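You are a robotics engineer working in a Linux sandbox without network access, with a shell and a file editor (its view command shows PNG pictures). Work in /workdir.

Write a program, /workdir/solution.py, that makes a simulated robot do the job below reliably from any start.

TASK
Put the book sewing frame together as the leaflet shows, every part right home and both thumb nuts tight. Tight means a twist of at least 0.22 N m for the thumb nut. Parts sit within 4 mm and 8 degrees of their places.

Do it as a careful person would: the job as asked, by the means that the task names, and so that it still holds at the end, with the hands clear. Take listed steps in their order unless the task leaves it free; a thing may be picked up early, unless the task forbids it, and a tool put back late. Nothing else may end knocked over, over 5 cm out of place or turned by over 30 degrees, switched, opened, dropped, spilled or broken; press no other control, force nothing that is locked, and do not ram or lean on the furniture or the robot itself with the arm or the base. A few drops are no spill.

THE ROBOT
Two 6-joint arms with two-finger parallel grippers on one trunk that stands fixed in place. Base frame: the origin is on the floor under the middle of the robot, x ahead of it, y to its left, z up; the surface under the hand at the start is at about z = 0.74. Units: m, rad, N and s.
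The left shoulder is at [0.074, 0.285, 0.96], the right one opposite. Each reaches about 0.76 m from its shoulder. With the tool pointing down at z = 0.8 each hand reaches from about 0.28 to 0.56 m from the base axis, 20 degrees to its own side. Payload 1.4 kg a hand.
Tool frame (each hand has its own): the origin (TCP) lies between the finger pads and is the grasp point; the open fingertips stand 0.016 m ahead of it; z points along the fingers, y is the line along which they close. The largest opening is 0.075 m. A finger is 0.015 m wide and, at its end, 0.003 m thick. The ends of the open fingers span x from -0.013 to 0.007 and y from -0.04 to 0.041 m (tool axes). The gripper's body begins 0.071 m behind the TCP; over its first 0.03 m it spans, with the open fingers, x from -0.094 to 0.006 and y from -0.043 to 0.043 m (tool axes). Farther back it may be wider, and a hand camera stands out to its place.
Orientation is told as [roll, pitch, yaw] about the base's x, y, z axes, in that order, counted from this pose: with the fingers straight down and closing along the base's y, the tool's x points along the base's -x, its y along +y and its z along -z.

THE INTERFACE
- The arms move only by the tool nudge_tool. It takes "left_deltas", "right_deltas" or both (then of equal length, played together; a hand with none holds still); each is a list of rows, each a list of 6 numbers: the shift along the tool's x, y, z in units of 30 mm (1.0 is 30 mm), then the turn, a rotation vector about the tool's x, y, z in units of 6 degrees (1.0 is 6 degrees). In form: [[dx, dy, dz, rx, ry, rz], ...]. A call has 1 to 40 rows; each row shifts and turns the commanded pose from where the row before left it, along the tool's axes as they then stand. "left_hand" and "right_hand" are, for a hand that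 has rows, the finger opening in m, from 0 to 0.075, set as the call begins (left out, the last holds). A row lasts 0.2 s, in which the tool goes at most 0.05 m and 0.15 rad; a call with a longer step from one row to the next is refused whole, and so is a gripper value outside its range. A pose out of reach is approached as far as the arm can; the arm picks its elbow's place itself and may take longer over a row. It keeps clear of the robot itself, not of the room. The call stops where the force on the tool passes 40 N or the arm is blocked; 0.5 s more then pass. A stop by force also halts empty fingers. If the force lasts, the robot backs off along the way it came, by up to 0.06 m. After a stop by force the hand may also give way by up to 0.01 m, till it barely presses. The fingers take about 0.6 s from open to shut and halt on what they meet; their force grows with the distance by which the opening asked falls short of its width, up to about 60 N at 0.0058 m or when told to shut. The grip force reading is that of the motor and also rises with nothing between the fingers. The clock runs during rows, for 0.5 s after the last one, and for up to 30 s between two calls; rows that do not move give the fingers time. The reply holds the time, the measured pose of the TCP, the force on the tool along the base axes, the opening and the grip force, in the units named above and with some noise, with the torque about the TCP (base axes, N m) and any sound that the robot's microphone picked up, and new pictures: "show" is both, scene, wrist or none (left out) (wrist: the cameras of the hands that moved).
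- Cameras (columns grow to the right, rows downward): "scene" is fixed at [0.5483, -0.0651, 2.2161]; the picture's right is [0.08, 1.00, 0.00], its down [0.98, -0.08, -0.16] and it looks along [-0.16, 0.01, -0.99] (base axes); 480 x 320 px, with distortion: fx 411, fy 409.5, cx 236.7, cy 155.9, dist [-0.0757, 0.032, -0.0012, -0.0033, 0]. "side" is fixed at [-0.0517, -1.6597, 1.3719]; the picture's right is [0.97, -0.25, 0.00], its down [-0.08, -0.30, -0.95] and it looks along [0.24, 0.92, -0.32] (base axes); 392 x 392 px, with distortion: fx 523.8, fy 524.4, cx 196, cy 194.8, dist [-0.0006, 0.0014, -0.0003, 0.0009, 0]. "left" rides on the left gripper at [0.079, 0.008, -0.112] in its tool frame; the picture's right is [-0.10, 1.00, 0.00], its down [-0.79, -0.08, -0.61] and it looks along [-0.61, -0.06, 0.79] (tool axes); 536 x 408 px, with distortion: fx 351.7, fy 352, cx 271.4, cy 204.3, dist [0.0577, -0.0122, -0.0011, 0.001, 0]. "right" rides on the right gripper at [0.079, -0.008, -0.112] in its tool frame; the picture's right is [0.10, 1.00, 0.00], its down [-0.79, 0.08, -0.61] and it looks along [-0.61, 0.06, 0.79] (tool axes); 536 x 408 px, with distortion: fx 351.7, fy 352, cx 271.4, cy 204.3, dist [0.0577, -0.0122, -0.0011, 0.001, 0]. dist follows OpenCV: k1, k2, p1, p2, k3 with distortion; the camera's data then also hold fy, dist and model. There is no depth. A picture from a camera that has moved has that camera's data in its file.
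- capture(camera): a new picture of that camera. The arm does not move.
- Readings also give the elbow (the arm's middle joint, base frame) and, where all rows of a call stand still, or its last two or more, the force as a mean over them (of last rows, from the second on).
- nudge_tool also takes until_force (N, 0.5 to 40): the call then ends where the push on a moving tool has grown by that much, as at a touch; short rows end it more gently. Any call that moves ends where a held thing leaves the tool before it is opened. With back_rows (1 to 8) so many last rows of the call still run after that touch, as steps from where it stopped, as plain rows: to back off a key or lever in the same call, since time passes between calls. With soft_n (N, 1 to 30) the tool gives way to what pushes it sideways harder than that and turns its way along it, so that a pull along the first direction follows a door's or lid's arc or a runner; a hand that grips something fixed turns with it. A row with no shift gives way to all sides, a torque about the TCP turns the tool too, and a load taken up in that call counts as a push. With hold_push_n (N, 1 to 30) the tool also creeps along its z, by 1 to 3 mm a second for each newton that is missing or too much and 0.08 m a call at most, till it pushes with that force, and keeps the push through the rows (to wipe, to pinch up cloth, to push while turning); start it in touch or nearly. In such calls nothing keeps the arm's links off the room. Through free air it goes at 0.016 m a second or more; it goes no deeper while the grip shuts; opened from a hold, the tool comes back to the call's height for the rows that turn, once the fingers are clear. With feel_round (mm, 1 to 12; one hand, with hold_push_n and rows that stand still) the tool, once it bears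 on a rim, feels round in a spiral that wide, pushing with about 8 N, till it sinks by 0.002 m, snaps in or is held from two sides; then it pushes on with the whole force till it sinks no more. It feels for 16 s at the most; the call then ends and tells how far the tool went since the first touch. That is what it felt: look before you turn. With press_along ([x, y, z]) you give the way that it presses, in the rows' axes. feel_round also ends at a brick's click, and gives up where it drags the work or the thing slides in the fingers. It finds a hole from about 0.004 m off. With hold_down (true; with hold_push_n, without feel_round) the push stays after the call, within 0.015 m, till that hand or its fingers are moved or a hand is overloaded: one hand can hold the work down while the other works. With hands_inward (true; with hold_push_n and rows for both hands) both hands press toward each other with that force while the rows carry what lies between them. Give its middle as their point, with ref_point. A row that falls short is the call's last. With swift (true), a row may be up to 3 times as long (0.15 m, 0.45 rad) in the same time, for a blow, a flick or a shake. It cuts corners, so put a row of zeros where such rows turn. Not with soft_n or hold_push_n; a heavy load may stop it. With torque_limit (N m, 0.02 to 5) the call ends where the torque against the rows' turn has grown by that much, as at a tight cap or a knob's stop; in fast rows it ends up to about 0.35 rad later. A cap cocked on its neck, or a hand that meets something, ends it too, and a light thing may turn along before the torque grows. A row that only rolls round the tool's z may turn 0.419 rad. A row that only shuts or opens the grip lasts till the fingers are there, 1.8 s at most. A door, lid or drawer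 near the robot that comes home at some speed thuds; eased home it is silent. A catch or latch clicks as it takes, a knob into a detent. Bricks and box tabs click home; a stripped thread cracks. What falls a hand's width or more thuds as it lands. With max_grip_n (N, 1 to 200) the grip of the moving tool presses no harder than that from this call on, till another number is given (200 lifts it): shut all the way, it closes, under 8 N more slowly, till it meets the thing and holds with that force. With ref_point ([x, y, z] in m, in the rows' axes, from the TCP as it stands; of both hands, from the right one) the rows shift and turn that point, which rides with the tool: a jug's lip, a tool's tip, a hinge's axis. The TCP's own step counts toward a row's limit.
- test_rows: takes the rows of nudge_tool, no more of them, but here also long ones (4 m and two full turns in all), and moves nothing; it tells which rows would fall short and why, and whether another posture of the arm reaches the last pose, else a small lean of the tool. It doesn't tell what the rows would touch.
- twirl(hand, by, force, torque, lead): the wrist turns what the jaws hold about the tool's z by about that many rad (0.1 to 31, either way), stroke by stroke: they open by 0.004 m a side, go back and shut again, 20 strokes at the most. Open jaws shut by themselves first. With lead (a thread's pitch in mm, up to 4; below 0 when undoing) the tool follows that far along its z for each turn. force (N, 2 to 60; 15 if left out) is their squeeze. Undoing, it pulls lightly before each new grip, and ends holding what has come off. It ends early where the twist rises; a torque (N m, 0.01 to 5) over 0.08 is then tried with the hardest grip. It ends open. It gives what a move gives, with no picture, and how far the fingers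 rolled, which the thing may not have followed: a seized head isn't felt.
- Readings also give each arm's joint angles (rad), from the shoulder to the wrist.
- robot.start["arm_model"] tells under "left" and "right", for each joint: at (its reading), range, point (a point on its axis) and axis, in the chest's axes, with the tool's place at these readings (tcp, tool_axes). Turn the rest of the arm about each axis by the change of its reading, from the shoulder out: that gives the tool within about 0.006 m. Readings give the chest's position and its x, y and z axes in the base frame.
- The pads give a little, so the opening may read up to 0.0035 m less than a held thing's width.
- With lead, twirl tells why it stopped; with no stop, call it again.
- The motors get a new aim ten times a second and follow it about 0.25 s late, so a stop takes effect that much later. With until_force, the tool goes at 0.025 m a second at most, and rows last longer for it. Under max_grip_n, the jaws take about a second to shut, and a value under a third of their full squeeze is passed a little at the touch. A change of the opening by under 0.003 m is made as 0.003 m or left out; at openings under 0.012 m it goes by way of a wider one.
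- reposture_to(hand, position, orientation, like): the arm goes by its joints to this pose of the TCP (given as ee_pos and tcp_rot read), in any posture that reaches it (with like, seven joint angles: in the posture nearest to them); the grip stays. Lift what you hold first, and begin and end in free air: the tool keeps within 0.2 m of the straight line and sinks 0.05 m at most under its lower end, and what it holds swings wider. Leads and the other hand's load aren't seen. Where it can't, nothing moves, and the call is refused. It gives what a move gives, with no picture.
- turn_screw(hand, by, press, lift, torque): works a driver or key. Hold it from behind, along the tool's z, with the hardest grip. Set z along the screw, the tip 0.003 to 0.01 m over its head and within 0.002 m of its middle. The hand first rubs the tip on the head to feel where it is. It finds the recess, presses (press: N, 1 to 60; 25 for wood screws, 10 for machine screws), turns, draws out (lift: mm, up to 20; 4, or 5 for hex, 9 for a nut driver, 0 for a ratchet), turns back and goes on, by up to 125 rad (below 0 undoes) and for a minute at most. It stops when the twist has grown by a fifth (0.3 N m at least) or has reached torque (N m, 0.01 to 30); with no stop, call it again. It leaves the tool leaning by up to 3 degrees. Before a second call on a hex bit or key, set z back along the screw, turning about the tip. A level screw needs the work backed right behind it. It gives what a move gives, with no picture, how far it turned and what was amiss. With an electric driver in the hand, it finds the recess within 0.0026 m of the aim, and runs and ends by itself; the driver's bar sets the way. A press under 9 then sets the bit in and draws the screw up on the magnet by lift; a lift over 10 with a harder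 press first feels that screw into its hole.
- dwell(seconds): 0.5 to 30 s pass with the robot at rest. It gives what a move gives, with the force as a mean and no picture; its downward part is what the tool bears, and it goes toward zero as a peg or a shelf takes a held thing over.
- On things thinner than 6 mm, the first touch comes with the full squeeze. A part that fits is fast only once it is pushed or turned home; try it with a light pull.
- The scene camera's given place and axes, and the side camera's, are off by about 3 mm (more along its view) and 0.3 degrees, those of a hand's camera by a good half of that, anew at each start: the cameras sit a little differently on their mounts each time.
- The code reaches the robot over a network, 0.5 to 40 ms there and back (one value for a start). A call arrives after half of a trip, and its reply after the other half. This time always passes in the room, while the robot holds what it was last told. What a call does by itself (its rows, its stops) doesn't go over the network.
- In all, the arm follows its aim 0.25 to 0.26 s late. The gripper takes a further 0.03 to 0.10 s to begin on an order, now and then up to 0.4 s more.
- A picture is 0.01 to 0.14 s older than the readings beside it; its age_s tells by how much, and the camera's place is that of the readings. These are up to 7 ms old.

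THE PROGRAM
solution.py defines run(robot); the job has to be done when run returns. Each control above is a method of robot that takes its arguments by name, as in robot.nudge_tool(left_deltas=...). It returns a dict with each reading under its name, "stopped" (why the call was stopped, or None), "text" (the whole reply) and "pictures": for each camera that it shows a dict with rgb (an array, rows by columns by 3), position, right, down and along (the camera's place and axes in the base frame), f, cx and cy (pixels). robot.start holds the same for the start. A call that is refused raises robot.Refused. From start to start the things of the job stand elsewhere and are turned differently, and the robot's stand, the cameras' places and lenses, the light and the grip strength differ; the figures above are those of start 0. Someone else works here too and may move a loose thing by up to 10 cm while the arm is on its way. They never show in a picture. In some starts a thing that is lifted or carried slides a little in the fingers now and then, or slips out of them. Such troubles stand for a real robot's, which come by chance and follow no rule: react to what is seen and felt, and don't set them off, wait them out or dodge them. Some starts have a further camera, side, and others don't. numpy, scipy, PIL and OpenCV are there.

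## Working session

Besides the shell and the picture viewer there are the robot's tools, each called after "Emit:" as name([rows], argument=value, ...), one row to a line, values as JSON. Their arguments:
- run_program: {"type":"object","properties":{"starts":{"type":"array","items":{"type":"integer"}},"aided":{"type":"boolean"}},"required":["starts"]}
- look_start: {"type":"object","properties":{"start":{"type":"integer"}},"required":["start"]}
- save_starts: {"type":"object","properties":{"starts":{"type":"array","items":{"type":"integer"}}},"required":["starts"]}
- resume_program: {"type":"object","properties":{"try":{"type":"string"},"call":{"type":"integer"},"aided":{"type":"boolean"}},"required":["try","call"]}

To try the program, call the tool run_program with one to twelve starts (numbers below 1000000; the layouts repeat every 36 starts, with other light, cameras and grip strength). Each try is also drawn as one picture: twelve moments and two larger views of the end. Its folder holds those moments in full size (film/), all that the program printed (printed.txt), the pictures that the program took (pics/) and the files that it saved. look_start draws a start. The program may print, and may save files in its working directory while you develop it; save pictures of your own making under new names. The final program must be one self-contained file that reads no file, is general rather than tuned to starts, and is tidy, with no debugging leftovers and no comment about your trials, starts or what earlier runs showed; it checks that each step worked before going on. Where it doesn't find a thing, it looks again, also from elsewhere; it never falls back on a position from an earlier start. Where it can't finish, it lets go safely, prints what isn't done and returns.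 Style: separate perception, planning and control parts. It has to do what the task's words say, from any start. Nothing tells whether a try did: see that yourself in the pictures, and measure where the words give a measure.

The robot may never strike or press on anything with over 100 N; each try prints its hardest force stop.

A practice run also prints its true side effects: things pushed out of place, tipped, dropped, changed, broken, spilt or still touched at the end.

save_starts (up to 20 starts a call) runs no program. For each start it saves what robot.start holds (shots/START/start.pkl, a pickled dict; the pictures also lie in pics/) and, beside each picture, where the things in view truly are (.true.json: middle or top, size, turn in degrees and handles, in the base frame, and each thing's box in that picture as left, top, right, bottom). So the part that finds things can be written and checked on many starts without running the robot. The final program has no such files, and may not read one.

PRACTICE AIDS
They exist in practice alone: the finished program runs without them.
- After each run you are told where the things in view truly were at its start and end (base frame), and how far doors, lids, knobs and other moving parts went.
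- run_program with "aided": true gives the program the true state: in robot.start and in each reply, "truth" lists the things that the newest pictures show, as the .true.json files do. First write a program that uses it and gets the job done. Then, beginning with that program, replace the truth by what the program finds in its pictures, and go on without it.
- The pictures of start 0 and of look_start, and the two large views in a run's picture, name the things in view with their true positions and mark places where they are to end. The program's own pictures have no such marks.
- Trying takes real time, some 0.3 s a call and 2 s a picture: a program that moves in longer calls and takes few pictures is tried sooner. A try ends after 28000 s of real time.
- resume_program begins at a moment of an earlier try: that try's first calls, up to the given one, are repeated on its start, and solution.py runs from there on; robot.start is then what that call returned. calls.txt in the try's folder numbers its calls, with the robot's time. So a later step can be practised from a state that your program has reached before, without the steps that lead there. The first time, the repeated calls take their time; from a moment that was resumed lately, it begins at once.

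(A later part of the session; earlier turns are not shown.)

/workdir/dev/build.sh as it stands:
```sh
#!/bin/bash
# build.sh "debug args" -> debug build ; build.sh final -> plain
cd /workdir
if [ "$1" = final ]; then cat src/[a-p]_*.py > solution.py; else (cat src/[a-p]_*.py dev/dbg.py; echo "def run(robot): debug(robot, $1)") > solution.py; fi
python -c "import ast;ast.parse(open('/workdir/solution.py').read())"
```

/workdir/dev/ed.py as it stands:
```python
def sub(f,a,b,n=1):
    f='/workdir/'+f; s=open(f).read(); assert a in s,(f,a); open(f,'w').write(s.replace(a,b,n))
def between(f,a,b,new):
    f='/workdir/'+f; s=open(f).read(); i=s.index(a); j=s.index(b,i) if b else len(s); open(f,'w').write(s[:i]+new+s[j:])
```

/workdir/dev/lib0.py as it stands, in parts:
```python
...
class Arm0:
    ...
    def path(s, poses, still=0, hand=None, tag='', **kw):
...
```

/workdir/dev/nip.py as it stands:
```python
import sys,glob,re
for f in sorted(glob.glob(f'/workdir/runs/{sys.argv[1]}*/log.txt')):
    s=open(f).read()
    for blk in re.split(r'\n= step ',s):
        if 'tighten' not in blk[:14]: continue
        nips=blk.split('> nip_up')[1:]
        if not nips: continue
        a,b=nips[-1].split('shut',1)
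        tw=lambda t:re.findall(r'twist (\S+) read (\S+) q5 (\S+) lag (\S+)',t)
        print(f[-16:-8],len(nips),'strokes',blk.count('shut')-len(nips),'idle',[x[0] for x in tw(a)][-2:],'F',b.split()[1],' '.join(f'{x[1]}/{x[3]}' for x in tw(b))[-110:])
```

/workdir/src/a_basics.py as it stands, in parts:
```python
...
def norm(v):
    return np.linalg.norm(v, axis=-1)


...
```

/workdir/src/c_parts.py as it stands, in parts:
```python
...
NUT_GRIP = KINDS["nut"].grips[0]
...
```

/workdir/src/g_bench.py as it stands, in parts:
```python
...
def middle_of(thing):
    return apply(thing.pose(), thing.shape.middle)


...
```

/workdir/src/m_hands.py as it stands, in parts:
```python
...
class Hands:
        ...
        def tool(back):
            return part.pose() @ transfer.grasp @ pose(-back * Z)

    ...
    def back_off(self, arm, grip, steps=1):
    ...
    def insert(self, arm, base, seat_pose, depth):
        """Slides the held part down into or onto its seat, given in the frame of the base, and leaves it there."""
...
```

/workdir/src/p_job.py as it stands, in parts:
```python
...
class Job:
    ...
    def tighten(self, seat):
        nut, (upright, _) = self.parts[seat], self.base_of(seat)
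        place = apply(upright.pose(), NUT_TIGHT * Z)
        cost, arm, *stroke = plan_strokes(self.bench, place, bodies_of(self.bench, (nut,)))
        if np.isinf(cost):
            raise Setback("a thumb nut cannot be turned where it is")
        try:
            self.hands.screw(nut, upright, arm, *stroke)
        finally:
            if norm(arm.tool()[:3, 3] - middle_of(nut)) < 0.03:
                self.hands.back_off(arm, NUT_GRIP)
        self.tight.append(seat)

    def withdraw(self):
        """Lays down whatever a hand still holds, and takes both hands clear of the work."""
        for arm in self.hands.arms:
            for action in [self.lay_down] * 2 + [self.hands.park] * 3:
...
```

```bash
cd /workdir; python - <<'E'
import sys; sys.path.insert(0,'dev')
from ed import *
sub('src/p_job.py',"""            self.tight.append(seat)
        finally:
            if norm(arm.tool()[:3, 3] - middle_of(nut)) < 0.03:
                self.hands.back_off(arm, NUT_GRIP)
""","""        finally:
            if norm(arm.tool()[:3, 3] - middle_of(nut)) < 0.03:
                self.hands.back_off(arm, NUT_GRIP)
        self.tight.append(seat)
""")
E
grep -h "SETBACK" runs/03[3-9]_*/log.txt runs/04[0-2]_*/log.txt 2>/dev/null | sed -E 's/.*SETBACK c[0-9]+ p[0-9]+ //; s/(left|right)/X/g; s/row [0-9]+/row/' | cut -c1-170 | sort | uniq -c | sort -rn | head -40; cat dev/s.sh; dev/s.sh 042 | cut -c1-200 | grep -v "cannot be found" | head -60
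```

```text
     28 dropped ['fit', 'insert', 'go']
     28 a upX cannot be found ['recover', 'find_missing']
     25 the hanger is not where it was ['move_aside', 'pick', 'grasp', 'reach_for']
     18 a hanger cannot be found ['recover', 'find_missing']
     10 the hanger is not where it was ['move_aside', 'put_down']
     10 the X arm stopped: stopped in row (X hand): the held thing X the tool; the commanded pose is now the measured one ['move_aside', 'put_down', 'go', 'travel', 'follow']
      8 the hanger is not where it was ['fit', 'take', 'move_aside', 'pick', 'grasp', 'reach_for']
      8 dropped ['move_aside', 'put_down', 'go']
      7 the hanger cannot be taken where it lies ['fit', 'take']
      6 the fingers missed their part ['move_aside', 'pick', 'grasp', 'squeeze']
      6 a hanger cannot be found ['survey', 'find_missing']
      4 the nut cannot be taken where it lies ['fit', 'take']
      4 the hanger is not where it was ['lay_out', 'persist', 'persist', 'move_aside', 'pick', 'grasp', 'reach_for']
      4 the bed or a stand is not to be seen ['survey']
      4 the X arm stopped: stopped in row (X hand): the held thing X the tool; the commanded pose is now the measured one ['fit', 'take', 'pick', 'line', 'follow']
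      4 a crossbar cannot be found ['recover', 'find_missing']
      4 a collar cannot be found ['recover', 'find_missing']
      4 a bed cannot be found ['recover', 'find_missing']
      3 the upX cannot be taken where it lies ['fit', 'take']
      3 the hanger is not where it was ['fit', 'take', 'pick', 'grasp', 'reach_for']
      3 the crossbar sticks on its way in ['fit', 'insert', 'slide_home']
      3 the crossbar lies otherwise than it seemed ['move_aside', 'pick', 'grasp', 'reach_for']
      3 the crossbar lies otherwise than it seemed ['fit', 'take', 'pick', 'grasp', 'reach_for']
      3 the collar is not where it was ['fit', 'take', 'pick', 'grasp', 'reach_for']
      3 the X arm stopped: stopped in row (X hand): the held thing X the tool; the commanded pose is now the measured one ['tighten', 'screw', 'follow']
      3 a hanger cannot be found ['lay_out', 'persist', 'persist', 'recover', 'find_missing']
      2 the nut is not where it was ['fit', 'take', 'pick', 'grasp', 'reach_for']
      2 the hanger lies otherwise than it seemed ['move_aside', 'pick', 'grasp', 'reach_for']
      2 the X arm stopped: stopped in row (X hand): the held thing X the tool; the commanded pose is now the measured one ['fit', 'insert', 'go', 'travel', 'follow']
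      2 a stand cannot be found ['recover', 'find_missing']
      1 there is no free way for the X arm ['move_aside', 'put_down', 'go', 'travel']
      1 the upX is not where it was ['fit', 'take', 'pick', 'grasp', 'reach_for']
      1 the hanger is not where it was ['lay_out', 'persist', 'persist', 'move_aside', 'put_down']
      1 the fingers missed their part ['fit', 'take', 'move_aside', 'pick', 'grasp', 'squeeze']
      1 the crossbar is not where it was ['move_aside', 'pick', 'grasp', 'reach_for']
      1 the crossbar does not go in ['fit', 'insert', 'find_way_in']
      1 the X arm stopped: stopped in row (X hand): the held thing X the tool; the commanded pose is now the measured one ['move_aside', 'pick', 'line', 'follow']
      1 the X arm stopped: stopped in row (X hand): the held thing X the tool; the commanded pose is now the measured one ['fit', 'take', 'move_aside', 'put_down', 'go', 'travel'
      1 the X arm stopped: out of reach ['fit', 'insert', 'find_way_in', 'call_onlooker', 'travel', 'follow']
#!/bin/bash
# s.sh RUNPREFIX : short summary of setbacks
for f in /workdir/runs/$1*/log.txt; do echo "$(basename $(dirname $f)): $(grep -h '!!\|FAILED\|CRASH\|DONE\|STOP' $f | sed -e "s/ \['[a-z_]*'[],].*//" -e 's/  !! SETBACK c[0-9]* //' -e 's/  !! //' -e 's/cannot be found/nf/' -e 's/is not where it was/gone/' -e 's/cannot be taken where it lies/untakeable/' -e 's/the //g' | cut -c1-110 | awk '{k=$0; sub(/^p[0-9]+ /,"",k); if(k==p){printf "+"} else printf " | %s",$0; p=k}')"; done
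042_start146:  | = DONE
042_start147:  | = DONE
042_start162:  | p123 crossbar lies otherwise than it seemed | = DONE
042_start163:  | = DONE
042_start166:  | p36 there is no free way for right arm | p37 hanger gone | p60 a hanger nf+++++++ | = FAILED a hanger nf
042_start167:  | = DONE
042_start168:  | = DONE
042_start170:  | p34 a hanger nf | = DONE
042_start171:  | 304 nudge_tool ['stopped in row 6 (left hand): held thing left tool; commanded pose is now measured one'] | p82 left arm stopped: stopped in row 6 (left hand): held thing left tool; c
042_start173:  | = DONE
042_start176:  | = DONE
042_start177:  | = DONE
```

```bash
cd /workdir; dev/build.sh "resume='042_start166', step=2, stop=3, tries=4, verbose=1"
```

```text
(no output)
```

Emit:
resume_program(try="042_start166", call=81, aided=true)

```text
start 166: the program ran to its end; ended at 276 s after 44 calls; force stops 0; side effects: none; picture: runs/045_start166/film.png
truly, at the start (base frame, m): frame bed middle [0.459, 0.021, 0.753], turned -88.0 degrees; tape anchor middle [0.382, 0.305, 0.773], turned -81.0 degrees; tape hanger middle [0.203, 0.279, 0.747], turned 3.0 degrees; tape anchor middle [0.392, 0.245, 0.773], turned -81.0 degrees; tape hanger middle [0.258, 0.419, 0.747], turned 156.0 degrees; tape anchor middle [0.335, -0.265, 0.773], turned -90.0 degrees; tape hanger middle [0.205, -0.215, 0.747], turned -16.0 degrees; tape anchor middle [0.335, -0.205, 0.773], turned -90.0 degrees; tape hanger middle [0.332, -0.421, 0.747], turned -107.0 degrees; upright middle [0.446, 0.378, 0.84], turned -81.0 degrees; height collar middle [0.374, 0.366, 0.778], turned -81.0 degrees; upright middle [0.41, -0.327, 0.84], turned -90.0 degrees; height collar middle [0.337, -0.327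, 0.778], turned -90.0 degrees; crossbar middle [0.29, 0.061, 0.748], turned -98.0 degrees; thumb nut middle [0.216, 0.186, 0.749], turned -15.0 degrees; thumb nut middle [0.216, -0.103, 0.749], turned 71.0 degrees
truly, at the end (base frame, m): frame bed middle [0.459, 0.021, 0.753], turned -88.0 degrees; tape anchor middle [0.382, 0.305, 0.773], turned -81.0 degrees; tape hanger middle [0.203, 0.279, 0.747], turned 3.0 degrees; tape anchor middle [0.392, 0.245, 0.773], turned -81.0 degrees; tape hanger middle [0.258, 0.419, 0.747], turned 156.0 degrees; tape anchor middle [0.335, -0.265, 0.773], turned -90.0 degrees; tape hanger middle [0.335, -0.413, 0.747], turned -39.0 degrees; tape anchor middle [0.335, -0.205, 0.773], turned -90.0 degrees; tape hanger middle [0.279, -0.522, 0.747], turned 147.0 degrees; upright middle [0.446, 0.378, 0.84], turned -81.0 degrees; height collar middle [0.374, 0.366, 0.778], turned -81.0 degrees; upright middle [0.41, -0.327, 0.84], turned -90.0 degrees; height collar middle [0.337, -0.327, 0.778], turned -90.0 degrees; crossbar middle [0.29, 0.061, 0.748], turned -98.0 degrees; thumb nut middle [0.216, 0.186, 0.749], turned -15.0 degrees; thumb nut middle [0.216, -0.103, 0.749], turned 71.0 degrees
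```

```bash
cd /workdir; grep -A28 "hanger@27" runs/045_start166/log.txt | cut -c1-175 | tail -20; dev/s.sh 045
```

```text
      c108 right rows 4 at [ 203.6 -239.   763.8] q [ 46.5  57.4 227.6  76.6 -16.3 -85.4] lag [ -6.3  20.2   5.2 -15.9 -16.3 -10.5] w 0.0322 trunk 15.4 [2.2, 2.0, 5.5] ["right
      c109 right rows 1 at [ 203.7 -238.7  763.7] q [ 47.3  57.5 227.4  76.6 -16.1 -85.3] lag [  7.9  22.3  -1.  -25.5  -3.2  -2.4] w 0.0322 trunk 15.4 [-0.2, 0.0, 5.2] ["righ
      c110 right rows 1 at [ 203.4 -238.5  763.8] q [ 47.1  57.5 227.4  76.5 -16.1 -84.1] lag [  0.9  24.7  -2.3 -27.6  -1.4   5.2] w 0.0322 trunk 15.3 [-0.5, -0.2, 3.9] ["rig
      c111 right rows 1 at [ 203.4 -238.5  763.7] q [ 47.1  57.8 227.1  76.7 -15.9 -84.1] lag [ -0.5  23.8  -0.1 -31.7  -2.  -16. ] w 0.0322 trunk 15.5 [-0.8, -1.9, 6.3] ["rig
      c112 right rows 4 at [ 203.7 -238.4  763.2] q [ 46.8  59.  226.1  77.7 -15.9 -84. ] lag [  2.9  37.3   5.6 -60.9  -1.1  -2.7] w 0.032 trunk 15.9 [1.5, 0.4, 9.6] ["right 
      c113 right rows 0 at [ 203.2 -238.6  761. ] q [ 46.7  59.9 226.1  76.9 -16.  -84.1] lag [  4.1  27.8   5.7 -53.2  -0.3  -1.4] w 0.0184 trunk 23.2 [1.2, -0.1, 7.6] ["righ
      c114 right rows 1 at [ 203.2 -238.5  761.5] q [ 46.5  59.7 226.   77.2 -16.  -84. ] lag [ 1.1  1.7 -2.  -6.6 -0.7 -1.6] w 0.0184 trunk 23.0 [-0.2, -0.1, 0.6] ["right joi
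    shut 0.0184 56.4
      c115 right rows 6 at [ 205.  -237.9  791.8] q [ 46.5  49.2 224.6  88.8 -15.8 -84.1] lag [  0.  -22.8  -7.9  13.3  -3.1  -0.9] w 0.0184 trunk 20.8 [-0.5, 0.9, -3.6] ["rig
    p8r* hanger True 0.82/100 [-2.2 -2.4  0.3] [-2.5  2.5  2.1] err [ 0.2 -0.8 -0.3] tilt 79/80 yaw -15/-15.0
    p8r nut True 0.92/14 [-0.6  0.6  0.5] [0.1 0.  0. ] err [-0.3 -0.5  0. ] tilt 0/0 yaw 26/71.0
  > put_down c116 p8 right [ 353 -391  742]
      c117 right rows 23 at [ 326.3 -432.   779.1] q [ -33.    91.4  152.7  126.1    1.3 -118.2] lag [  2.9  22.3 -18.   21.4 -12.9   7. ] w 0.0184 trunk 40.0 [-2.4, 0.5, 0.3]
    p9r crossbar True 0.97/84 [-0.7  3.8 -1.3] [0.1 0.1 0.4] err [-0.9 -0.3  0. ] tilt 0/0 yaw 82/-98.0
    p9r stand True 0.97/39 [-0.   0.1 -0.3] [-0.1  0.  -0. ] 
    p9r* hanger True 0.90/101 [0.2 0.2 0.4] [-0.1  0.1 -0. ] err [ 0.8  1.3 -2.1] tilt 79/80 yaw -39/-39.0
      c120 right rows 3 at [ 328.5 -436.   761.6] q [ -33.6   95.3  152.7  120.8    2.2 -119.2] lag [-3.5 23.5 -4.7 -9.2 10.6 -5. ] w 0.0184 trunk 40.0 [-1.2, 0.9, 1.4] ["righ
      c121 right rows 2 at [ 326.3 -434.2  759.4] q [ -32.9   96.5  152.3  121.6    1.7 -118.6] lag [  7.3  23.1 -12.7  13.9 -13.6   9.9] w 0.0184 trunk 40.0 [-3.7, 1.0, 2.0] 
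      c122 right rows 1 at [ 326.2 -434.4  759.5] q [ -33.1   96.3  152.5  121.5    1.8 -118.6] lag [ 1.9  0.  -4.7  1.6 -2.7 -1.1] w 0.0184 trunk 40.0 [-1.7, -0.1, 0.5] ["rig
      c123 right rows 1 at [ 322.9 -432.1  762.8] q [ -33.    96.4  152.2  123.8    1.1 -118.4] lag [ -1.1  -3.2  -0.3 -23.1   6.4  -2.9] w 0.0322 trunk 40.0 [-1.6, 1.2, 1.4] 
045_start166:  | = STOP
```

```bash
cd /workdir; dev/build.sh "tries=8"; rm -rf dev/src_046; cp -r src dev/src_046
```

```text
(no output)
```

Emit:
run_program(starts=[178,179,202,180,189,205,196,210,211,188,182,194], aided=true)

```text
start 178: the program ran to its end; ended at 1634 s after 961 calls; force stops 0; side effects: none; picture: runs/046_start178/film.png
truly, at the start (base frame, m): frame bed middle [0.509, 0.091, 0.753], turned -83.0 degrees; tape anchor middle [0.379, 0.419, 0.773], turned -87.0 degrees; tape hanger middle [0.276, 0.439, 0.747], turned -111.0 degrees; tape anchor middle [0.382, 0.359, 0.773], turned -87.0 degrees; tape hanger middle [0.535, 0.472, 0.747], turned -159.0 degrees; tape anchor middle [0.35, -0.211, 0.773], turned -112.0 degrees; tape hanger middle [0.549, -0.171, 0.747], turned -145.0 degrees; tape anchor middle [0.372, -0.155, 0.773], turned -112.0 degrees; tape hanger middle [0.341, -0.052, 0.747], turned -67.0 degrees; upright middle [0.451, 0.485, 0.84], turned -87.0 degrees; height collar middle [0.378, 0.481, 0.778], turned -87.0 degrees; upright middle [0.397, -0.296, 0.84], turned -112.0 degrees; height collar middle [0.329, -0.269, 0.778], turned -112.0 degrees; crossbar middle [0.308, 0.144, 0.748], turned -117.0 degrees; thumb nut middle [0.293, 0.342, 0.749], turned 150.0 degrees; thumb nut middle [0.263, -0.073, 0.749], turned -12.0 degrees
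truly, at the end (base frame, m): frame bed middle [0.431, 0.074, 0.753], turned -85.0 degrees; tape anchor middle [0.383, 0.151, 0.771], turned -85.0 degrees; tape hanger middle [0.388, 0.097, 0.898], turned 95.0 degrees; tape anchor middle [0.388, 0.096, 0.771], turned -85.0 degrees; tape hanger middle [0.383, 0.151, 0.898], turned 95.0 degrees; tape anchor middle [0.399, -0.011, 0.771], turned -85.0 degrees; tape hanger middle [0.399, -0.01, 0.898], turned 98.0 degrees; tape anchor middle [0.394, 0.043, 0.771], turned -85.0 degrees; tape hanger middle [0.394, 0.043, 0.898], turned 95.0 degrees; upright middle [0.379, 0.201, 0.838], turned -87.0 degrees; height collar middle [0.379, 0.201, 0.886], turned 116.0 degrees; upright middle [0.404, -0.062, 0.838], turned -88.0 degrees; height collar middle [0.404, -0.062, 0.886], turned -133.0 degrees; crossbar middle [0.391, 0.07, 0.904], turned -84.0 degrees; thumb nut middle [0.379, 0.201, 0.921], turned 87.0 degrees; thumb nut middle [0.404, -0.062, 0.921], turned -5.0 degrees

start 179: the program ran to its end; ended at 1513 s after 878 calls; force stops 0; side effects: none; picture: runs/046_start179/film.png
truly, at the start (base frame, m): frame bed middle [0.565, 0.04, 0.753], turned -96.0 degrees; tape anchor middle [0.349, 0.371, 0.773], turned -114.0 degrees; tape hanger middle [0.506, 0.262, 0.747], turned -180.0 degrees; tape anchor middle [0.324, 0.316, 0.773], turned -114.0 degrees; tape hanger middle [0.606, 0.322, 0.747], turned -93.0 degrees; tape anchor middle [0.453, -0.316, 0.773], turned -79.0 degrees; tape hanger middle [0.312, -0.174, 0.747], turned 0.0 degrees; tape anchor middle [0.442, -0.257, 0.773], turned -79.0 degrees; tape hanger middle [0.325, -0.075, 0.747], turned 31.0 degrees;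 upright middle [0.443, 0.396, 0.84], turned -114.0 degrees; height collar middle [0.376, 0.427, 0.778], turned -114.0 degrees; upright middle [0.538, -0.363, 0.84], turned -79.0 degrees; height collar middle [0.466, -0.377, 0.778], turned -79.0 degrees; crossbar middle [0.402, 0.067, 0.748], turned -82.0 degrees; thumb nut middle [0.302, 0.204, 0.749], turned -19.0 degrees; thumb nut middle [0.622, -0.174, 0.749], turned -99.0 degrees
truly, at the end (base frame, m): frame bed middle [0.416, 0.04, 0.753], turned -100.0 degrees; tape anchor middle [0.39, 0.127, 0.771], turned -100.0 degrees; tape hanger middle [0.381, 0.075, 0.898], turned 82.0 degrees; tape anchor middle [0.381, 0.074, 0.771], turned -99.0 degrees; tape hanger middle [0.389, 0.128, 0.898], turned 79.0 degrees; tape anchor middle [0.363, -0.033, 0.771], turned -100.0 degrees; tape hanger middle [0.363, -0.033, 0.898], turned 81.0 degrees; tape anchor middle [0.372, 0.02, 0.771], turned -100.0 degrees; tape hanger middle [0.372, 0.022, 0.898], turned 79.0 degrees; upright middle [0.398, 0.177, 0.838], turned -102.0 degrees; height collar middle [0.399, 0.178, 0.886], turned -125.0 degrees; upright middle [0.355, -0.083, 0.838], turned -13.0 degrees; height collar middle [0.355, -0.083, 0.886], turned 31.0 degrees; crossbar middle [0.376, 0.048, 0.904], turned -99.0 degrees; thumb nut middle [0.398, 0.177, 0.921], turned -60.0 degrees; thumb nut middle [0.355, -0.083, 0.921], turned -90.0 degrees

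start 202: the program ran to its end; ended at 1498 s after 871 calls; force stops 0; side effects: none; picture: runs/046_start202/film.png
truly, at the start (base frame, m): frame bed middle [0.459, 0.021, 0.753], turned -88.0 degrees; tape anchor middle [0.382, 0.304, 0.773], turned -81.0 degrees; tape hanger middle [0.203, 0.279, 0.747], turned 3.0 degrees; tape anchor middle [0.392, 0.245, 0.773], turned -81.0 degrees; tape hanger middle [0.258, 0.419, 0.747], turned 156.0 degrees; tape anchor middle [0.335, -0.265, 0.773], turned -90.0 degrees; tape anchor middle [0.335, -0.205, 0.773], turned -90.0 degrees; tape hanger middle [0.332, -0.421, 0.747], turned -107.0 degrees; upright middle [0.446, 0.378, 0.84], turned -81.0 degrees; height collar middle [0.374, 0.366, 0.778], turned -81.0 degrees; upright middle [0.41, -0.327, 0.84], turned -90.0 degrees; height collar middle [0.337, -0.327, 0.778], turned -90.0 degrees; crossbar middle [0.29, 0.061, 0.748], turned -98.0 degrees; thumb nut middle [0.216, 0.186, 0.749], turned -15.0 degrees; thumb nut middle [0.215, -0.103, 0.749], turned 70.0 degrees; parts stand middle [0.419, 0.311, 0.754], turned -81.0 degrees
truly, at the end (base frame, m): frame bed middle [0.459, 0.021, 0.753], turned -88.0 degrees; tape anchor middle [0.415, 0.1, 0.771], turned -88.0 degrees; tape hanger middle [0.418, 0.047, 0.898], turned 92.0 degrees; tape anchor middle [0.417, 0.047, 0.771], turned -88.0 degrees; tape hanger middle [0.415, 0.1, 0.898], turned 92.0 degrees; tape anchor middle [0.422, -0.062, 0.771], turned -88.0 degrees; tape hanger middle [0.42, -0.008, 0.898], turned 92.0 degrees; tape anchor middle [0.42, -0.009, 0.771], turned -88.0 degrees; tape hanger middle [0.422, -0.062, 0.898], turned 93.0 degrees; upright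 middle [0.413, 0.151, 0.838], turned -90.0 degrees; height collar middle [0.414, 0.151, 0.886], turned -46.0 degrees; upright middle [0.424, -0.113, 0.838], turned -1.0 degrees; height collar middle [0.425, -0.112, 0.886], turned -115.0 degrees; crossbar middle [0.419, 0.02, 0.904], turned -87.0 degrees; thumb nut middle [0.413, 0.151, 0.921], turned 14.0 degrees; thumb nut middle [0.424, -0.113, 0.921], turned -52.0 degrees

start 180: the program ran to its end; ended at 1427 s after 863 calls; force stops 0; side effects: none; picture: runs/046_start180/film.png
truly, at the start (base frame, m): frame bed middle [0.442, -0.095, 0.753], turned -86.0 degrees; tape anchor middle [0.372, 0.309, 0.773], turned -106.0 degrees; tape hanger middle [0.265, 0.285, 0.747], turned 130.0 degrees; tape anchor middle [0.356, 0.252, 0.773], turned -106.0 degrees; tape hanger middle [0.214, 0.211, 0.747], turned 85.0 degrees; tape anchor middle [0.331, -0.401, 0.773], turned -102.0 degrees; tape hanger middle [0.51, -0.385, 0.747], turned 166.0 degrees; tape anchor middle [0.344, -0.342, 0.773], turned -102.0 degrees; tape hanger middle [0.327, -0.184, 0.747], turned 2.0 degrees; upright middle [0.461, 0.349, 0.84], turned -106.0 degrees; height collar middle [0.391, 0.368, 0.778], turned -106.0 degrees; upright middle [0.392, -0.477, 0.84], turned -102.0 degrees; height collar middle [0.32, -0.462, 0.778], turned -102.0 degrees; crossbar middle [0.258, -0.063, 0.748], turned -89.0 degrees; thumb nut middle [0.312, 0.136, 0.749], turned 53.0 degrees; thumb nut middle [0.505, -0.3, 0.749], turned 89.0 degrees
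truly, at the end (base frame, m): frame bed middle [0.442, -0.095, 0.753], turned -86.0 degrees; tape anchor middle [0.397, -0.016, 0.771], turned -86.0 degrees; tape hanger middle [0.397, -0.016, 0.898], turned 92.0 degrees; tape anchor middle [0.4, -0.07, 0.771], turned -86.0 degrees; tape hanger middle [0.401, -0.069, 0.898], turned 94.0 degrees; tape anchor middle [0.407, -0.179, 0.771], turned -87.0 degrees; tape hanger middle [0.407, -0.178, 0.898], turned 95.0 degrees; tape anchor middle [0.403, -0.125, 0.771], turned -86.0 degrees; tape hanger middle [0.404, -0.124, 0.898], turned 94.0 degrees; upright middle [0.394, 0.035, 0.838], turned -179.0 degrees; height collar middle [0.394, 0.035, 0.886], turned -136.0 degrees; upright middle [0.41, -0.229, 0.838], turned -89.0 degrees; height collar middle [0.41, -0.229, 0.886], turned -132.0 degrees; crossbar middle [0.403, -0.097, 0.904], turned -86.0 degrees; thumb nut middle [0.394, 0.035, 0.921], turned 107.0 degrees; thumb nut middle [0.41, -0.229, 0.921], turned 108.0 degrees

start 189: the program ran to its end; ended at 1694 s after 1041 calls; force stops 0; side effects: none; picture: runs/046_start189/film.png
truly, at the start (base frame, m): frame bed middle [0.444, 0.069, 0.753], turned -88.0 degrees; tape anchor middle [0.29, 0.387, 0.773], turned -74.0 degrees; tape hanger middle [0.467, 0.322, 0.747], turned 130.0 degrees; tape anchor middle [0.306, 0.329, 0.773], turned -74.0 degrees; tape hanger middle [0.314, 0.234, 0.747], turned -118.0 degrees; tape anchor middle [0.298, -0.282, 0.773], turned -77.0 degrees; tape hanger middle [0.194, -0.157, 0.747], turned -166.0 degrees; tape anchor middle [0.284, -0.224, 0.773], turned -77.0 degrees; tape hanger middle [0.491, -0.288, 0.747], turned 42.0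 degrees; upright middle [0.346, 0.467, 0.84], turned -74.0 degrees; height collar middle [0.275, 0.447, 0.778], turned -74.0 degrees; upright middle [0.385, -0.325, 0.84], turned -77.0 degrees; height collar middle [0.314, -0.342, 0.778], turned -77.0 degrees; crossbar middle [0.283, 0.004, 0.748], turned -80.0 degrees; thumb nut middle [0.249, 0.199, 0.749], turned -163.0 degrees; thumb nut middle [0.474, -0.165, 0.749], turned 175.0 degrees
truly, at the end (base frame, m): frame bed middle [0.417, 0.047, 0.753], turned -85.0 degrees; tape anchor middle [0.37, 0.124, 0.771], turned -85.0 degrees; tape hanger middle [0.371, 0.123, 0.898], turned 95.0 degrees; tape anchor middle [0.374, 0.07, 0.771], turned -85.0 degrees; tape hanger middle [0.376, 0.069, 0.898], turned 94.0 degrees; tape anchor middle [0.384, -0.038, 0.771], turned -85.0 degrees; tape hanger middle [0.381, 0.016, 0.898], turned 96.0 degrees; tape anchor middle [0.38, 0.016, 0.771], turned -85.0 degrees; tape hanger middle [0.385, -0.039, 0.898], turned 95.0 degrees; upright middle [0.366, 0.175, 0.838], turned -88.0 degrees; height collar middle [0.366, 0.175, 0.886], turned 2.0 degrees; upright middle [0.389, -0.088, 0.838], turned 92.0 degrees; height collar middle [0.389, -0.088, 0.886], turned -112.0 degrees; crossbar middle [0.378, 0.043, 0.904], turned -85.0 degrees; thumb nut middle [0.366, 0.175, 0.921], turned 151.0 degrees; thumb nut middle [0.389, -0.088, 0.921], turned 107.0 degrees

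start 205: the program ran to its end; ended at 1545 s after 904 calls; force stops 0; side effects: none; picture: runs/046_start205/film.png
truly, at the start (base frame, m): frame bed middle [0.434, -0.04, 0.753], turned 90.0 degrees; tape anchor middle [0.336, 0.278, 0.773], turned -71.0 degrees; tape hanger middle [0.196, 0.356, 0.747], turned 130.0 degrees; tape anchor middle [0.355, 0.222, 0.773], turned -71.0 degrees; tape hanger middle [0.41, 0.497, 0.747], turned 56.0 degrees; tape anchor middle [0.31, -0.361, 0.773], turned -88.0 degrees; tape hanger middle [0.201, -0.27, 0.747], turned 51.0 degrees; tape anchor middle [0.308, -0.302, 0.773], turned -88.0 degrees; tape hanger middle [0.521, -0.398, 0.747], turned -153.0 degrees; upright middle [0.387, 0.361, 0.84], turned -71.0 degrees; height collar middle [0.317, 0.338, 0.778], turned -71.0 degrees; upright middle [0.388, -0.42, 0.84], turned -88.0 degrees; height collar middle [0.315, -0.423, 0.778], turned -88.0 degrees; crossbar middle [0.259, -0.044, 0.748], turned -88.0 degrees; thumb nut middle [0.239, 0.218, 0.749], turned -5.0 degrees; thumb nut middle [0.477, -0.297, 0.749], turned 49.0 degrees
truly, at the end (base frame, m): frame bed middle [0.344, -0.042, 0.753], turned 92.0 degrees; tape anchor middle [0.38, 0.041, 0.771], turned -87.0 degrees; tape hanger middle [0.382, -0.014, 0.898], turned 92.0 degrees; tape anchor middle [0.383, -0.014, 0.771], turned -88.0 degrees; tape hanger middle [0.38, 0.041, 0.898], turned 93.0 degrees; tape anchor middle [0.387, -0.122, 0.771], turned -88.0 degrees; tape hanger middle [0.385, -0.067, 0.898], turned 92.0 degrees; tape anchor middle [0.385, -0.068, 0.771], turned -88.0 degrees; tape hanger middle [0.387, -0.121, 0.898], turned 93.0 degrees; upright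 middle [0.378, 0.092, 0.838], turned 179.0 degrees; height collar middle [0.379, 0.091, 0.886], turned -47.0 degrees; upright middle [0.389, -0.172, 0.838], turned 180.0 degrees; height collar middle [0.389, -0.172, 0.886], turned 20.0 degrees; crossbar middle [0.384, -0.04, 0.904], turned -87.0 degrees; thumb nut middle [0.378, 0.092, 0.921], turned -52.0 degrees; thumb nut middle [0.389, -0.172, 0.921], turned -8.0 degrees

start 196: the program ran to its end; ended at 1520 s after 875 calls; force stops 0; side effects: none; picture: runs/046_start196/film.png
truly, at the start (base frame, m): frame bed middle [0.473, -0.008, 0.753], turned -90.0 degrees; tape anchor middle [0.374, 0.345, 0.773], turned -90.0 degrees; tape hanger middle [0.58, 0.213, 0.747], turned -14.0 degrees; tape anchor middle [0.375, 0.285, 0.773], turned -90.0 degrees; tape hanger middle [0.485, 0.203, 0.747], turned -101.0 degrees; tape anchor middle [0.392, -0.343, 0.773], turned -57.0 degrees; tape hanger middle [0.258, -0.248, 0.747], turned 57.0 degrees; tape anchor middle [0.359, -0.293, 0.773], turned -57.0 degrees; tape hanger middle [0.384, -0.235, 0.768], turned 63.0 degrees; upright middle [0.449, 0.407, 0.84], turned -90.0 degrees; height collar middle [0.376, 0.407, 0.778], turned -90.0 degrees; upright middle [0.488, -0.354, 0.84], turned -57.0 degrees; height collar middle [0.427, -0.394, 0.778], turned -57.0 degrees; crossbar middle [0.322, 0.033, 0.748], turned -91.0 degrees; thumb nut middle [0.266, 0.2, 0.749], turned 179.0 degrees; thumb nut middle [0.258, -0.172, 0.749], turned -91.0 degrees
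truly, at the end (base frame, m): frame bed middle [0.473, -0.008, 0.753], turned -90.0 degrees; tape anchor middle [0.432, 0.073, 0.771], turned -89.0 degrees; tape hanger middle [0.433, 0.072, 0.898], turned 91.0 degrees; tape anchor middle [0.434, 0.019, 0.771], turned -90.0 degrees; tape hanger middle [0.433, 0.019, 0.898], turned 90.0 degrees; tape anchor middle [0.433, -0.09, 0.771], turned -90.0 degrees; tape hanger middle [0.434, -0.089, 0.898], turned 91.0 degrees; tape anchor middle [0.433, -0.036, 0.771], turned -90.0 degrees; tape hanger middle [0.434, -0.036, 0.898], turned 91.0 degrees; upright middle [0.432, 0.124, 0.838], turned 88.0 degrees; height collar middle [0.433, 0.124, 0.886], turned -3.0 degrees; upright middle [0.434, -0.14, 0.838], turned -3.0 degrees; height collar middle [0.435, -0.14, 0.886], turned -71.0 degrees; crossbar middle [0.434, -0.009, 0.904], turned -90.0 degrees; thumb nut middle [0.432, 0.124, 0.921], turned 146.0 degrees; thumb nut middle [0.434, -0.14, 0.921], turned -77.0 degrees

start 210: the program ran to its end; ended at 1634 s after 924 calls; force stops 0; side effects: none; picture: runs/046_start210/film.png
truly, at the start (base frame, m): frame bed middle [0.471, 0.045, 0.753], turned -96.0 degrees; tape anchor middle [0.309, 0.389, 0.773], turned -100.0 degrees; tape hanger middle [0.318, 0.06, 0.747], turned -33.0 degrees; tape anchor middle [0.299, 0.33, 0.773], turned -100.0 degrees; tape hanger middle [0.458, 0.295, 0.747], turned 90.0 degrees; tape anchor middle [0.378, -0.261, 0.773], turned -89.0 degrees; tape hanger middle [0.344, -0.172, 0.768], turned -150.0 degrees; tape anchor middle [0.376, -0.201, 0.773], turned -89.0 degrees; tape hanger middle [0.442, -0.15, 0.747], turned 81.0 degrees; upright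 middle [0.394, 0.437, 0.84], turned -100.0 degrees; height collar middle [0.322, 0.45, 0.778], turned -100.0 degrees; upright middle [0.454, -0.321, 0.84], turned -89.0 degrees; height collar middle [0.381, -0.323, 0.778], turned -89.0 degrees; crossbar middle [0.248, 0.069, 0.748], turned 85.0 degrees; thumb nut middle [0.335, 0.166, 0.749], turned 51.0 degrees; thumb nut middle [0.277, -0.174, 0.749], turned 60.0 degrees
truly, at the end (base frame, m): frame bed middle [0.471, 0.045, 0.753], turned -96.0 degrees; tape anchor middle [0.439, 0.13, 0.771], turned -96.0 degrees; tape hanger middle [0.434, 0.076, 0.898], turned 83.0 degrees; tape anchor middle [0.434, 0.077, 0.771], turned -96.0 degrees; tape hanger middle [0.439, 0.13, 0.898], turned 83.0 degrees; tape anchor middle [0.422, -0.032, 0.771], turned -96.0 degrees; tape hanger middle [0.422, -0.031, 0.898], turned -96.0 degrees; tape anchor middle [0.428, 0.022, 0.771], turned -96.0 degrees; tape hanger middle [0.428, 0.023, 0.898], turned 85.0 degrees; upright middle [0.445, 0.181, 0.838], turned -99.0 degrees; height collar middle [0.446, 0.181, 0.886], turned -168.0 degrees; upright middle [0.417, -0.082, 0.838], turned 81.0 degrees; height collar middle [0.417, -0.081, 0.886], turned -33.0 degrees; crossbar middle [0.431, 0.05, 0.904], turned 84.0 degrees; thumb nut middle [0.445, 0.181, 0.921], turned 10.0 degrees; thumb nut middle [0.417, -0.082, 0.921], turned 73.0 degrees

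start 211: the program ran to its end; ended at 1588 s after 937 calls; force stops 0; side effects: none; picture: runs/046_start211/film.png
truly, at the start (base frame, m): frame bed middle [0.595, -0.002, 0.753], turned -107.0 degrees; tape anchor middle [0.423, 0.331, 0.773], turned -68.0 degrees; tape hanger middle [0.687, 0.252, 0.747], turned 160.0 degrees; tape anchor middle [0.446, 0.275, 0.773], turned -68.0 degrees; tape hanger middle [0.519, 0.241, 0.749], turned -102.0 degrees; tape anchor middle [0.506, -0.31, 0.773], turned -95.0 degrees; tape hanger middle [0.35, -0.143, 0.747], turned -39.0 degrees; tape anchor middle [0.512, -0.25, 0.773], turned -95.0 degrees; tape hanger middle [0.427, -0.409, 0.747], turned 135.0 degrees; upright middle [0.468, 0.417, 0.84], turned -68.0 degrees; height collar middle [0.401, 0.389, 0.778], turned -68.0 degrees; upright middle [0.575, -0.378, 0.84], turned -95.0 degrees; height collar middle [0.502, -0.372, 0.778], turned -95.0 degrees; crossbar middle [0.406, -0.017, 0.748], turned 90.0 degrees; thumb nut middle [0.37, 0.196, 0.749], turned 83.0 degrees; thumb nut middle [0.349, -0.247, 0.749], turned -9.0 degrees
truly, at the end (base frame, m): frame bed middle [0.415, -0.028, 0.753], turned -96.0 degrees; tape anchor middle [0.383, 0.058, 0.771], turned -96.0 degrees; tape hanger middle [0.384, 0.058, 0.898], turned 83.0 degrees; tape anchor middle [0.378, 0.003, 0.771], turned -96.0 degrees; tape hanger middle [0.378, 0.003, 0.898], turned -96.0 degrees; tape anchor middle [0.366, -0.104, 0.771], turned -96.0 degrees; tape hanger middle [0.372, -0.05, 0.898], turned 85.0 degrees; tape anchor middle [0.372, -0.051, 0.771], turned -96.0 degrees; tape hanger middle [0.367, -0.104, 0.898], turned 85.0 degrees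; upright middle [0.389, 0.108, 0.838], turned 82.0 degrees; height collar middle [0.389, 0.108, 0.886], turned 149.0 degrees; upright middle [0.361, -0.155, 0.838], turned -99.0 degrees; height collar middle [0.361, -0.154, 0.886], turned -52.0 degrees; crossbar middle [0.375, -0.023, 0.904], turned 84.0 degrees; thumb nut middle [0.389, 0.108, 0.921], turned 49.0 degrees; thumb nut middle [0.361, -0.155, 0.921], turned -62.0 degrees

start 188: the program ran to its end; ended at 1944 s after 1277 calls; force stops 0; side effects: none; picture: runs/046_start188/film.png
truly, at the start (base frame, m): frame bed middle [0.577, 0.147, 0.753], turned 86.0 degrees; tape anchor middle [0.478, 0.481, 0.773], turned -85.0 degrees; tape hanger middle [0.679, 0.454, 0.747], turned -156.0 degrees; tape anchor middle [0.483, 0.422, 0.773], turned -85.0 degrees; tape hanger middle [0.514, 0.637, 0.747], turned -104.0 degrees; tape anchor middle [0.485, -0.195, 0.773], turned -98.0 degrees; tape hanger middle [0.451, -0.006, 0.747], turned 173.0 degrees; tape anchor middle [0.493, -0.136, 0.773], turned -98.0 degrees; tape hanger middle [0.309, 0.041, 0.742], turned 94.0 degrees; upright middle [0.547, 0.55, 0.84], turned -85.0 degrees; height collar middle [0.474, 0.543, 0.778], turned -85.0 degrees; upright middle [0.55, -0.267, 0.84], turned -98.0 degrees; height collar middle [0.478, -0.257, 0.778], turned -98.0 degrees; crossbar middle [0.409, 0.221, 0.748], turned 87.0 degrees; thumb nut middle [0.356, 0.493, 0.749], turned 144.0 degrees; thumb nut middle [0.39, 0.031, 0.749], turned -81.0 degrees
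truly, at the end (base frame, m): frame bed middle [0.422, 0.089, 0.753], turned 83.0 degrees; tape anchor middle [0.471, 0.164, 0.771], turned -97.0 degrees; tape hanger middle [0.465, 0.112, 0.898], turned -97.0 degrees; tape anchor middle [0.465, 0.111, 0.771], turned -97.0 degrees; tape hanger middle [0.471, 0.166, 0.898], turned 83.0 degrees; tape anchor middle [0.452, 0.003, 0.771], turned -96.0 degrees; tape hanger middle [0.452, 0.005, 0.898], turned -97.0 degrees; tape anchor middle [0.459, 0.057, 0.771], turned -97.0 degrees; tape hanger middle [0.459, 0.058, 0.898], turned 83.0 degrees; upright middle [0.477, 0.215, 0.838], turned -97.0 degrees; height collar middle [0.477, 0.215, 0.886], turned -120.0 degrees; upright middle [0.447, -0.047, 0.838], turned -99.0 degrees; height collar middle [0.447, -0.047, 0.886], turned -81.0 degrees; crossbar middle [0.462, 0.085, 0.904], turned 83.0 degrees; thumb nut middle [0.477, 0.215, 0.921], turned 155.0 degrees; thumb nut middle [0.447, -0.047, 0.921], turned -129.0 degrees

start 182: the program ran to its end; ended at 1571 s after 883 calls; force stops 0; side effects: none; picture: runs/046_start182/film.png
truly, at the start (base frame, m): frame bed middle [0.493, -0.008, 0.753], turned -85.0 degrees; tape anchor middle [0.435, 0.315, 0.773], turned -90.0 degrees; tape hanger middle [0.652, 0.327, 0.747], turned 36.0 degrees; tape anchor middle [0.435, 0.255, 0.773], turned -90.0 degrees; tape hanger middle [0.599, 0.22, 0.747], turned -78.0 degrees; tape anchor middle [0.439, -0.363, 0.773], turned -94.0 degrees; tape hanger middle [0.703, -0.413, 0.747], turned 153.0 degrees; tape anchor middle [0.444, -0.303, 0.773], turned -94.0 degrees; tape hanger middle [0.586, -0.251, 0.747], turned 62.0 degrees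; upright middle [0.51, 0.377, 0.84], turned -90.0 degrees; height collar middle [0.437, 0.377, 0.778], turned -90.0 degrees; upright middle [0.51, -0.43, 0.84], turned -94.0 degrees; height collar middle [0.437, -0.425, 0.778], turned -94.0 degrees; crossbar middle [0.315, -0.001, 0.748], turned -74.0 degrees; thumb nut middle [0.348, 0.236, 0.749], turned -171.0 degrees; thumb nut middle [0.307, -0.288, 0.749], turned 22.0 degrees
truly, at the end (base frame, m): frame bed middle [0.442, -0.013, 0.753], turned -87.0 degrees; tape anchor middle [0.397, 0.067, 0.771], turned -87.0 degrees; tape hanger middle [0.397, 0.065, 0.898], turned 92.0 degrees; tape anchor middle [0.4, 0.013, 0.771], turned -87.0 degrees; tape hanger middle [0.4, 0.012, 0.898], turned 93.0 degrees; tape anchor middle [0.406, -0.096, 0.771], turned -87.0 degrees; tape hanger middle [0.407, -0.097, 0.898], turned -85.0 degrees; tape anchor middle [0.404, -0.042, 0.771], turned -87.0 degrees; tape hanger middle [0.404, -0.043, 0.898], turned 93.0 degrees; upright middle [0.395, 0.117, 0.838], turned -89.0 degrees; height collar middle [0.396, 0.117, 0.886], turned -45.0 degrees; upright middle [0.41, -0.147, 0.838], turned -90.0 degrees; height collar middle [0.409, -0.146, 0.886], turned -113.0 degrees; crossbar middle [0.402, -0.016, 0.904], turned -87.0 degrees; thumb nut middle [0.395, 0.117, 0.921], turned 175.0 degrees; thumb nut middle [0.41, -0.147, 0.921], turned 126.0 degrees

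start 194: the program ran to its end; ended at 1578 s after 944 calls; force stops 0; side effects: none; picture: runs/046_start194/film.png
truly, at the start (base frame, m): frame bed middle [0.512, 0.049, 0.753], turned -63.0 degrees; tape anchor middle [0.499, 0.364, 0.773], turned -95.0 degrees; tape hanger middle [0.379, 0.39, 0.747], turned 168.0 degrees; tape anchor middle [0.494, 0.305, 0.773], turned -95.0 degrees; tape hanger middle [0.711, 0.455, 0.747], turned -10.0 degrees; tape anchor middle [0.465, -0.246, 0.773], turned -99.0 degrees; tape hanger middle [0.718, -0.296, 0.747], turned 173.0 degrees; tape anchor middle [0.475, -0.187, 0.773], turned -99.0 degrees; tape hanger middle [0.65, -0.205, 0.747], turned 3.0 degrees; upright middle [0.579, 0.42, 0.84], turned -95.0 degrees; height collar middle [0.506, 0.426, 0.778], turned -95.0 degrees; upright middle [0.529, -0.319, 0.84], turned -99.0 degrees; height collar middle [0.457, -0.307, 0.778], turned -99.0 degrees; crossbar middle [0.333, -0.012, 0.748], turned -90.0 degrees; thumb nut middle [0.654, 0.346, 0.749], turned -25.0 degrees; thumb nut middle [0.375, -0.237, 0.749], turned -1.0 degrees
truly, at the end (base frame, m): frame bed middle [0.45, 0.058, 0.753], turned -71.0 degrees; tape anchor middle [0.385, 0.121, 0.771], turned -71.0 degrees; tape hanger middle [0.404, 0.069, 0.898], turned 110.0 degrees; tape anchor middle [0.404, 0.071, 0.771], turned -73.0 degrees; tape hanger middle [0.386, 0.12, 0.898], turned 109.0 degrees; tape anchor middle [0.439, -0.033, 0.771], turned -71.0 degrees; tape hanger middle [0.44, -0.033, 0.898], turned -70.0 degrees; tape anchor middle [0.421, 0.018, 0.771], turned -71.0 degrees; tape hanger middle [0.422, 0.019, 0.898], turned 109.0 degrees; upright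 middle [0.369, 0.169, 0.838], turned -163.0 degrees; height collar middle [0.37, 0.169, 0.886], turned -118.0 degrees; upright middle [0.456, -0.08, 0.838], turned -73.0 degrees; height collar middle [0.456, -0.08, 0.886], turned -55.0 degrees; crossbar middle [0.413, 0.044, 0.904], turned -70.0 degrees; thumb nut middle [0.369, 0.169, 0.921], turned -60.0 degrees; thumb nut middle [0.456, -0.08, 0.921], turned 56.0 degrees
```

```bash
cd /workdir; dev/s.sh 046 | cut -c1-420; python dev/nip.py 046 | cut -c1-160 | head -30
```

```text
046_start178:  | = DONE
046_start179:  | 714 nudge_tool ['stopped in row 6 (right hand): held thing left tool; commanded pose is now measured one'] | p160 right arm stopped: stopped in row 6 (right hand): held thing left tool; commanded pose is now measured on | = DONE
046_start180:  | p93 crossbar gone | = DONE
046_start182:  | = DONE
046_start188:  | p273 hanger gone | = DONE
046_start189:  | p203 hanger does not go in | = DONE
046_start194:  | = DONE
046_start196:  | p3 bed or a stand is not to be seen | 342 nudge_tool ['stopped in row 6 (left hand): held thing left tool; commanded pose is now measured one'] | p101 left arm stopped: stopped in row 6 (left hand): held thing left tool; commanded pose is now measured one | p176 hanger lies otherwise than it seemed | = DONE
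046_start202:  | = DONE
046_start205:  | p31 a hanger nf | = DONE
046_start210:  | p39 crossbar lies otherwise than it seemed+ | p41 crossbar gone | p202 hanger gone | = DONE
046_start211:  | p149 nut gone | = DONE
start178 1 strokes 0 idle ['-0.00', '-0.02'] F 51.0 .12/21 0.23/32 0.23/34 0.28/37 0.29/38 0.31/43 0.33/46 0.37/44 0.38/46 0.41/50 0.44/50 0.49/50 0.48/57 0.52/
start178 1 strokes 0 idle ['0.02', '0.03'] F 51.4 0.21/28 0.29/35 0.29/35 0.35/36 0.35/42 0.39/46 0.41/47 0.43/50 0.48/53 0.52/57 0.58/60
start179 1 strokes 0 idle ['-0.01', '-0.02'] F 56.6  0.2/30 0.14/21 0.23/26 0.3/30 0.32/40 0.27/40 0.33/39 0.35/45 0.39/48 0.41/49 0.46/52 0.46/54 0.52/53 0.51/
start179 1 strokes 0 idle ['-0.04', '-0.01'] F 55.8 0.28/34 0.32/37 0.36/41 0.36/43 0.41/47 0.43/51 0.48/52 0.5/50 0.51/55 0.56/64
start180 1 strokes 0 idle ['-0.01', '-0.04'] F 59.9 0.17/30 0.3/40 0.43/45 0.43/47 0.43/56 0.47/58 0.55/62
start180 1 strokes 0 idle ['-0.02', '-0.03'] F 59.8 0.32/35 0.22/26 0.25/27 0.13/11 0.19/25 0.24/31 0.29/41 0.4/41 0.46/48 0.44/53 0.45/50 0.48/52 0.49/57 0.52/
start182 1 strokes 0 idle ['-0.02', '0.01'] F 59.6 0.13/26 0.29/32 0.3/38 0.32/36 0.39/45 0.39/45 0.39/50 0.48/51 0.47/60 0.5/60
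start182 1 strokes 0 idle ['0.01', '0.01'] F 59.8 0.19/34 0.27/34 0.09/21 0.19/24 0.3/40 0.33/45 0.32/41 0.36/51 0.42/49 0.45/55 0.48/54 0.5/56 0.53/61
start188 1 strokes 0 idle ['0.02', '0.00'] F 55.5 0.08/14 0.08/14 0.15/20 0.12/18 0.19/24 0.32/38 0.4/53 0.47/54 0.52/56
start188 1 strokes 0 idle ['-0.03', '0.00'] F 55.8 0.27/32 0.44/51 0.6/69
start189 1 strokes 0 idle ['-0.02', '-0.01'] F 52.0 0.19/27 0.29/35 0.33/38 0.27/40 0.38/43 0.37/45 0.41/42 0.43/50 0.46/57 0.52/57
start189 1 strokes 0 idle ['-0.02', '-0.05'] F 51.7 0.26/34 0.31/34 0.3/39 0.3/39 0.36/46 0.39/50 0.39/54 0.46/56 0.48/57 0.52/58
start194 1 strokes 0 idle ['-0.03', '-0.06'] F 51.2 0.2/26 0.31/38 0.38/38 0.38/43 0.41/45 0.42/48 0.48/55 0.51/56 0.56/56
start194 1 strokes 0 idle ['0.00', '-0.03'] F 50.4 0.33/29 0.28/33 0.32/40 0.33/36 0.39/42 0.4/45 0.47/44 0.46/51 0.54/55
start196 1 strokes 0 idle ['0.02', '-0.00'] F 49.9 0.18/25 0.27/36 0.35/39 0.38/43 0.44/45 0.4/50 0.45/52 0.52/56 0.55/60
start196 1 strokes 0 idle ['-0.04', '-0.04'] F 50.3 0.44/48 0.42/45 0.36/44 0.36/38 0.31/38 0.27/31 0.22/22 0.18/26 0.16/18 0.24/31 0.27/38 0.42/48 0.5/55 0.51/
start202 1 strokes 0 idle ['-0.01', '-0.04'] F 56.6 0.13/21 0.16/26 0.27/32 0.26/37 0.31/34 0.3/38 0.34/42 0.38/40 0.39/47 0.41/53 0.48/51 0.46/51 0.48/54 0.51/
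start202 1 strokes 0 idle ['-0.02', '-0.03'] F 56.8 0.22/31 0.29/34 0.31/33 0.3/38 0.3/39 0.37/41 0.35/50 0.43/49 0.46/46 0.47/53 0.55/56
start205 1 strokes 0 idle ['-0.07', '-0.01'] F 60.3 0.16/30 0.27/40 0.32/45 0.36/50 0.42/53 0.44/54 0.45/58 0.47/59 0.57/58
start205 1 strokes 0 idle ['-0.04', '-0.02'] F 60.5 0.17/23 0.2/22 0.12/13 0.16/27 0.22/32 0.28/39 0.3/39 0.34/37 0.35/42 0.36/47 0.43/48 0.46/50 0.5/54 0.5/60
start210 1 strokes 0 idle ['-0.02', '0.01'] F 54.3 0.19/29 0.26/40 0.32/43 0.32/46 0.45/44 0.42/50 0.44/51 0.49/57 0.51/64
start210 1 strokes 0 idle ['0.00', '-0.03'] F 53.9 0.21/29 0.21/28 0.18/30 0.28/42 0.33/45 0.34/44 0.37/51 0.44/50 0.48/52 0.48/54 0.57/58
start211 1 strokes 0 idle ['-0.01', '-0.02'] F 54.9 0.2/25 0.25/34 0.2/38 0.29/38 0.32/41 0.31/42 0.36/50 0.39/52 0.41/50 0.48/55 0.51/57 0.51/61
start211 1 strokes 0 idle ['-0.01', '-0.02'] F 54.5 0.18/26 0.23/30 0.24/33 0.29/29 0.3/44 0.35/40 0.38/47 0.36/48 0.47/46 0.46/53 0.49/59 0.53/62
```

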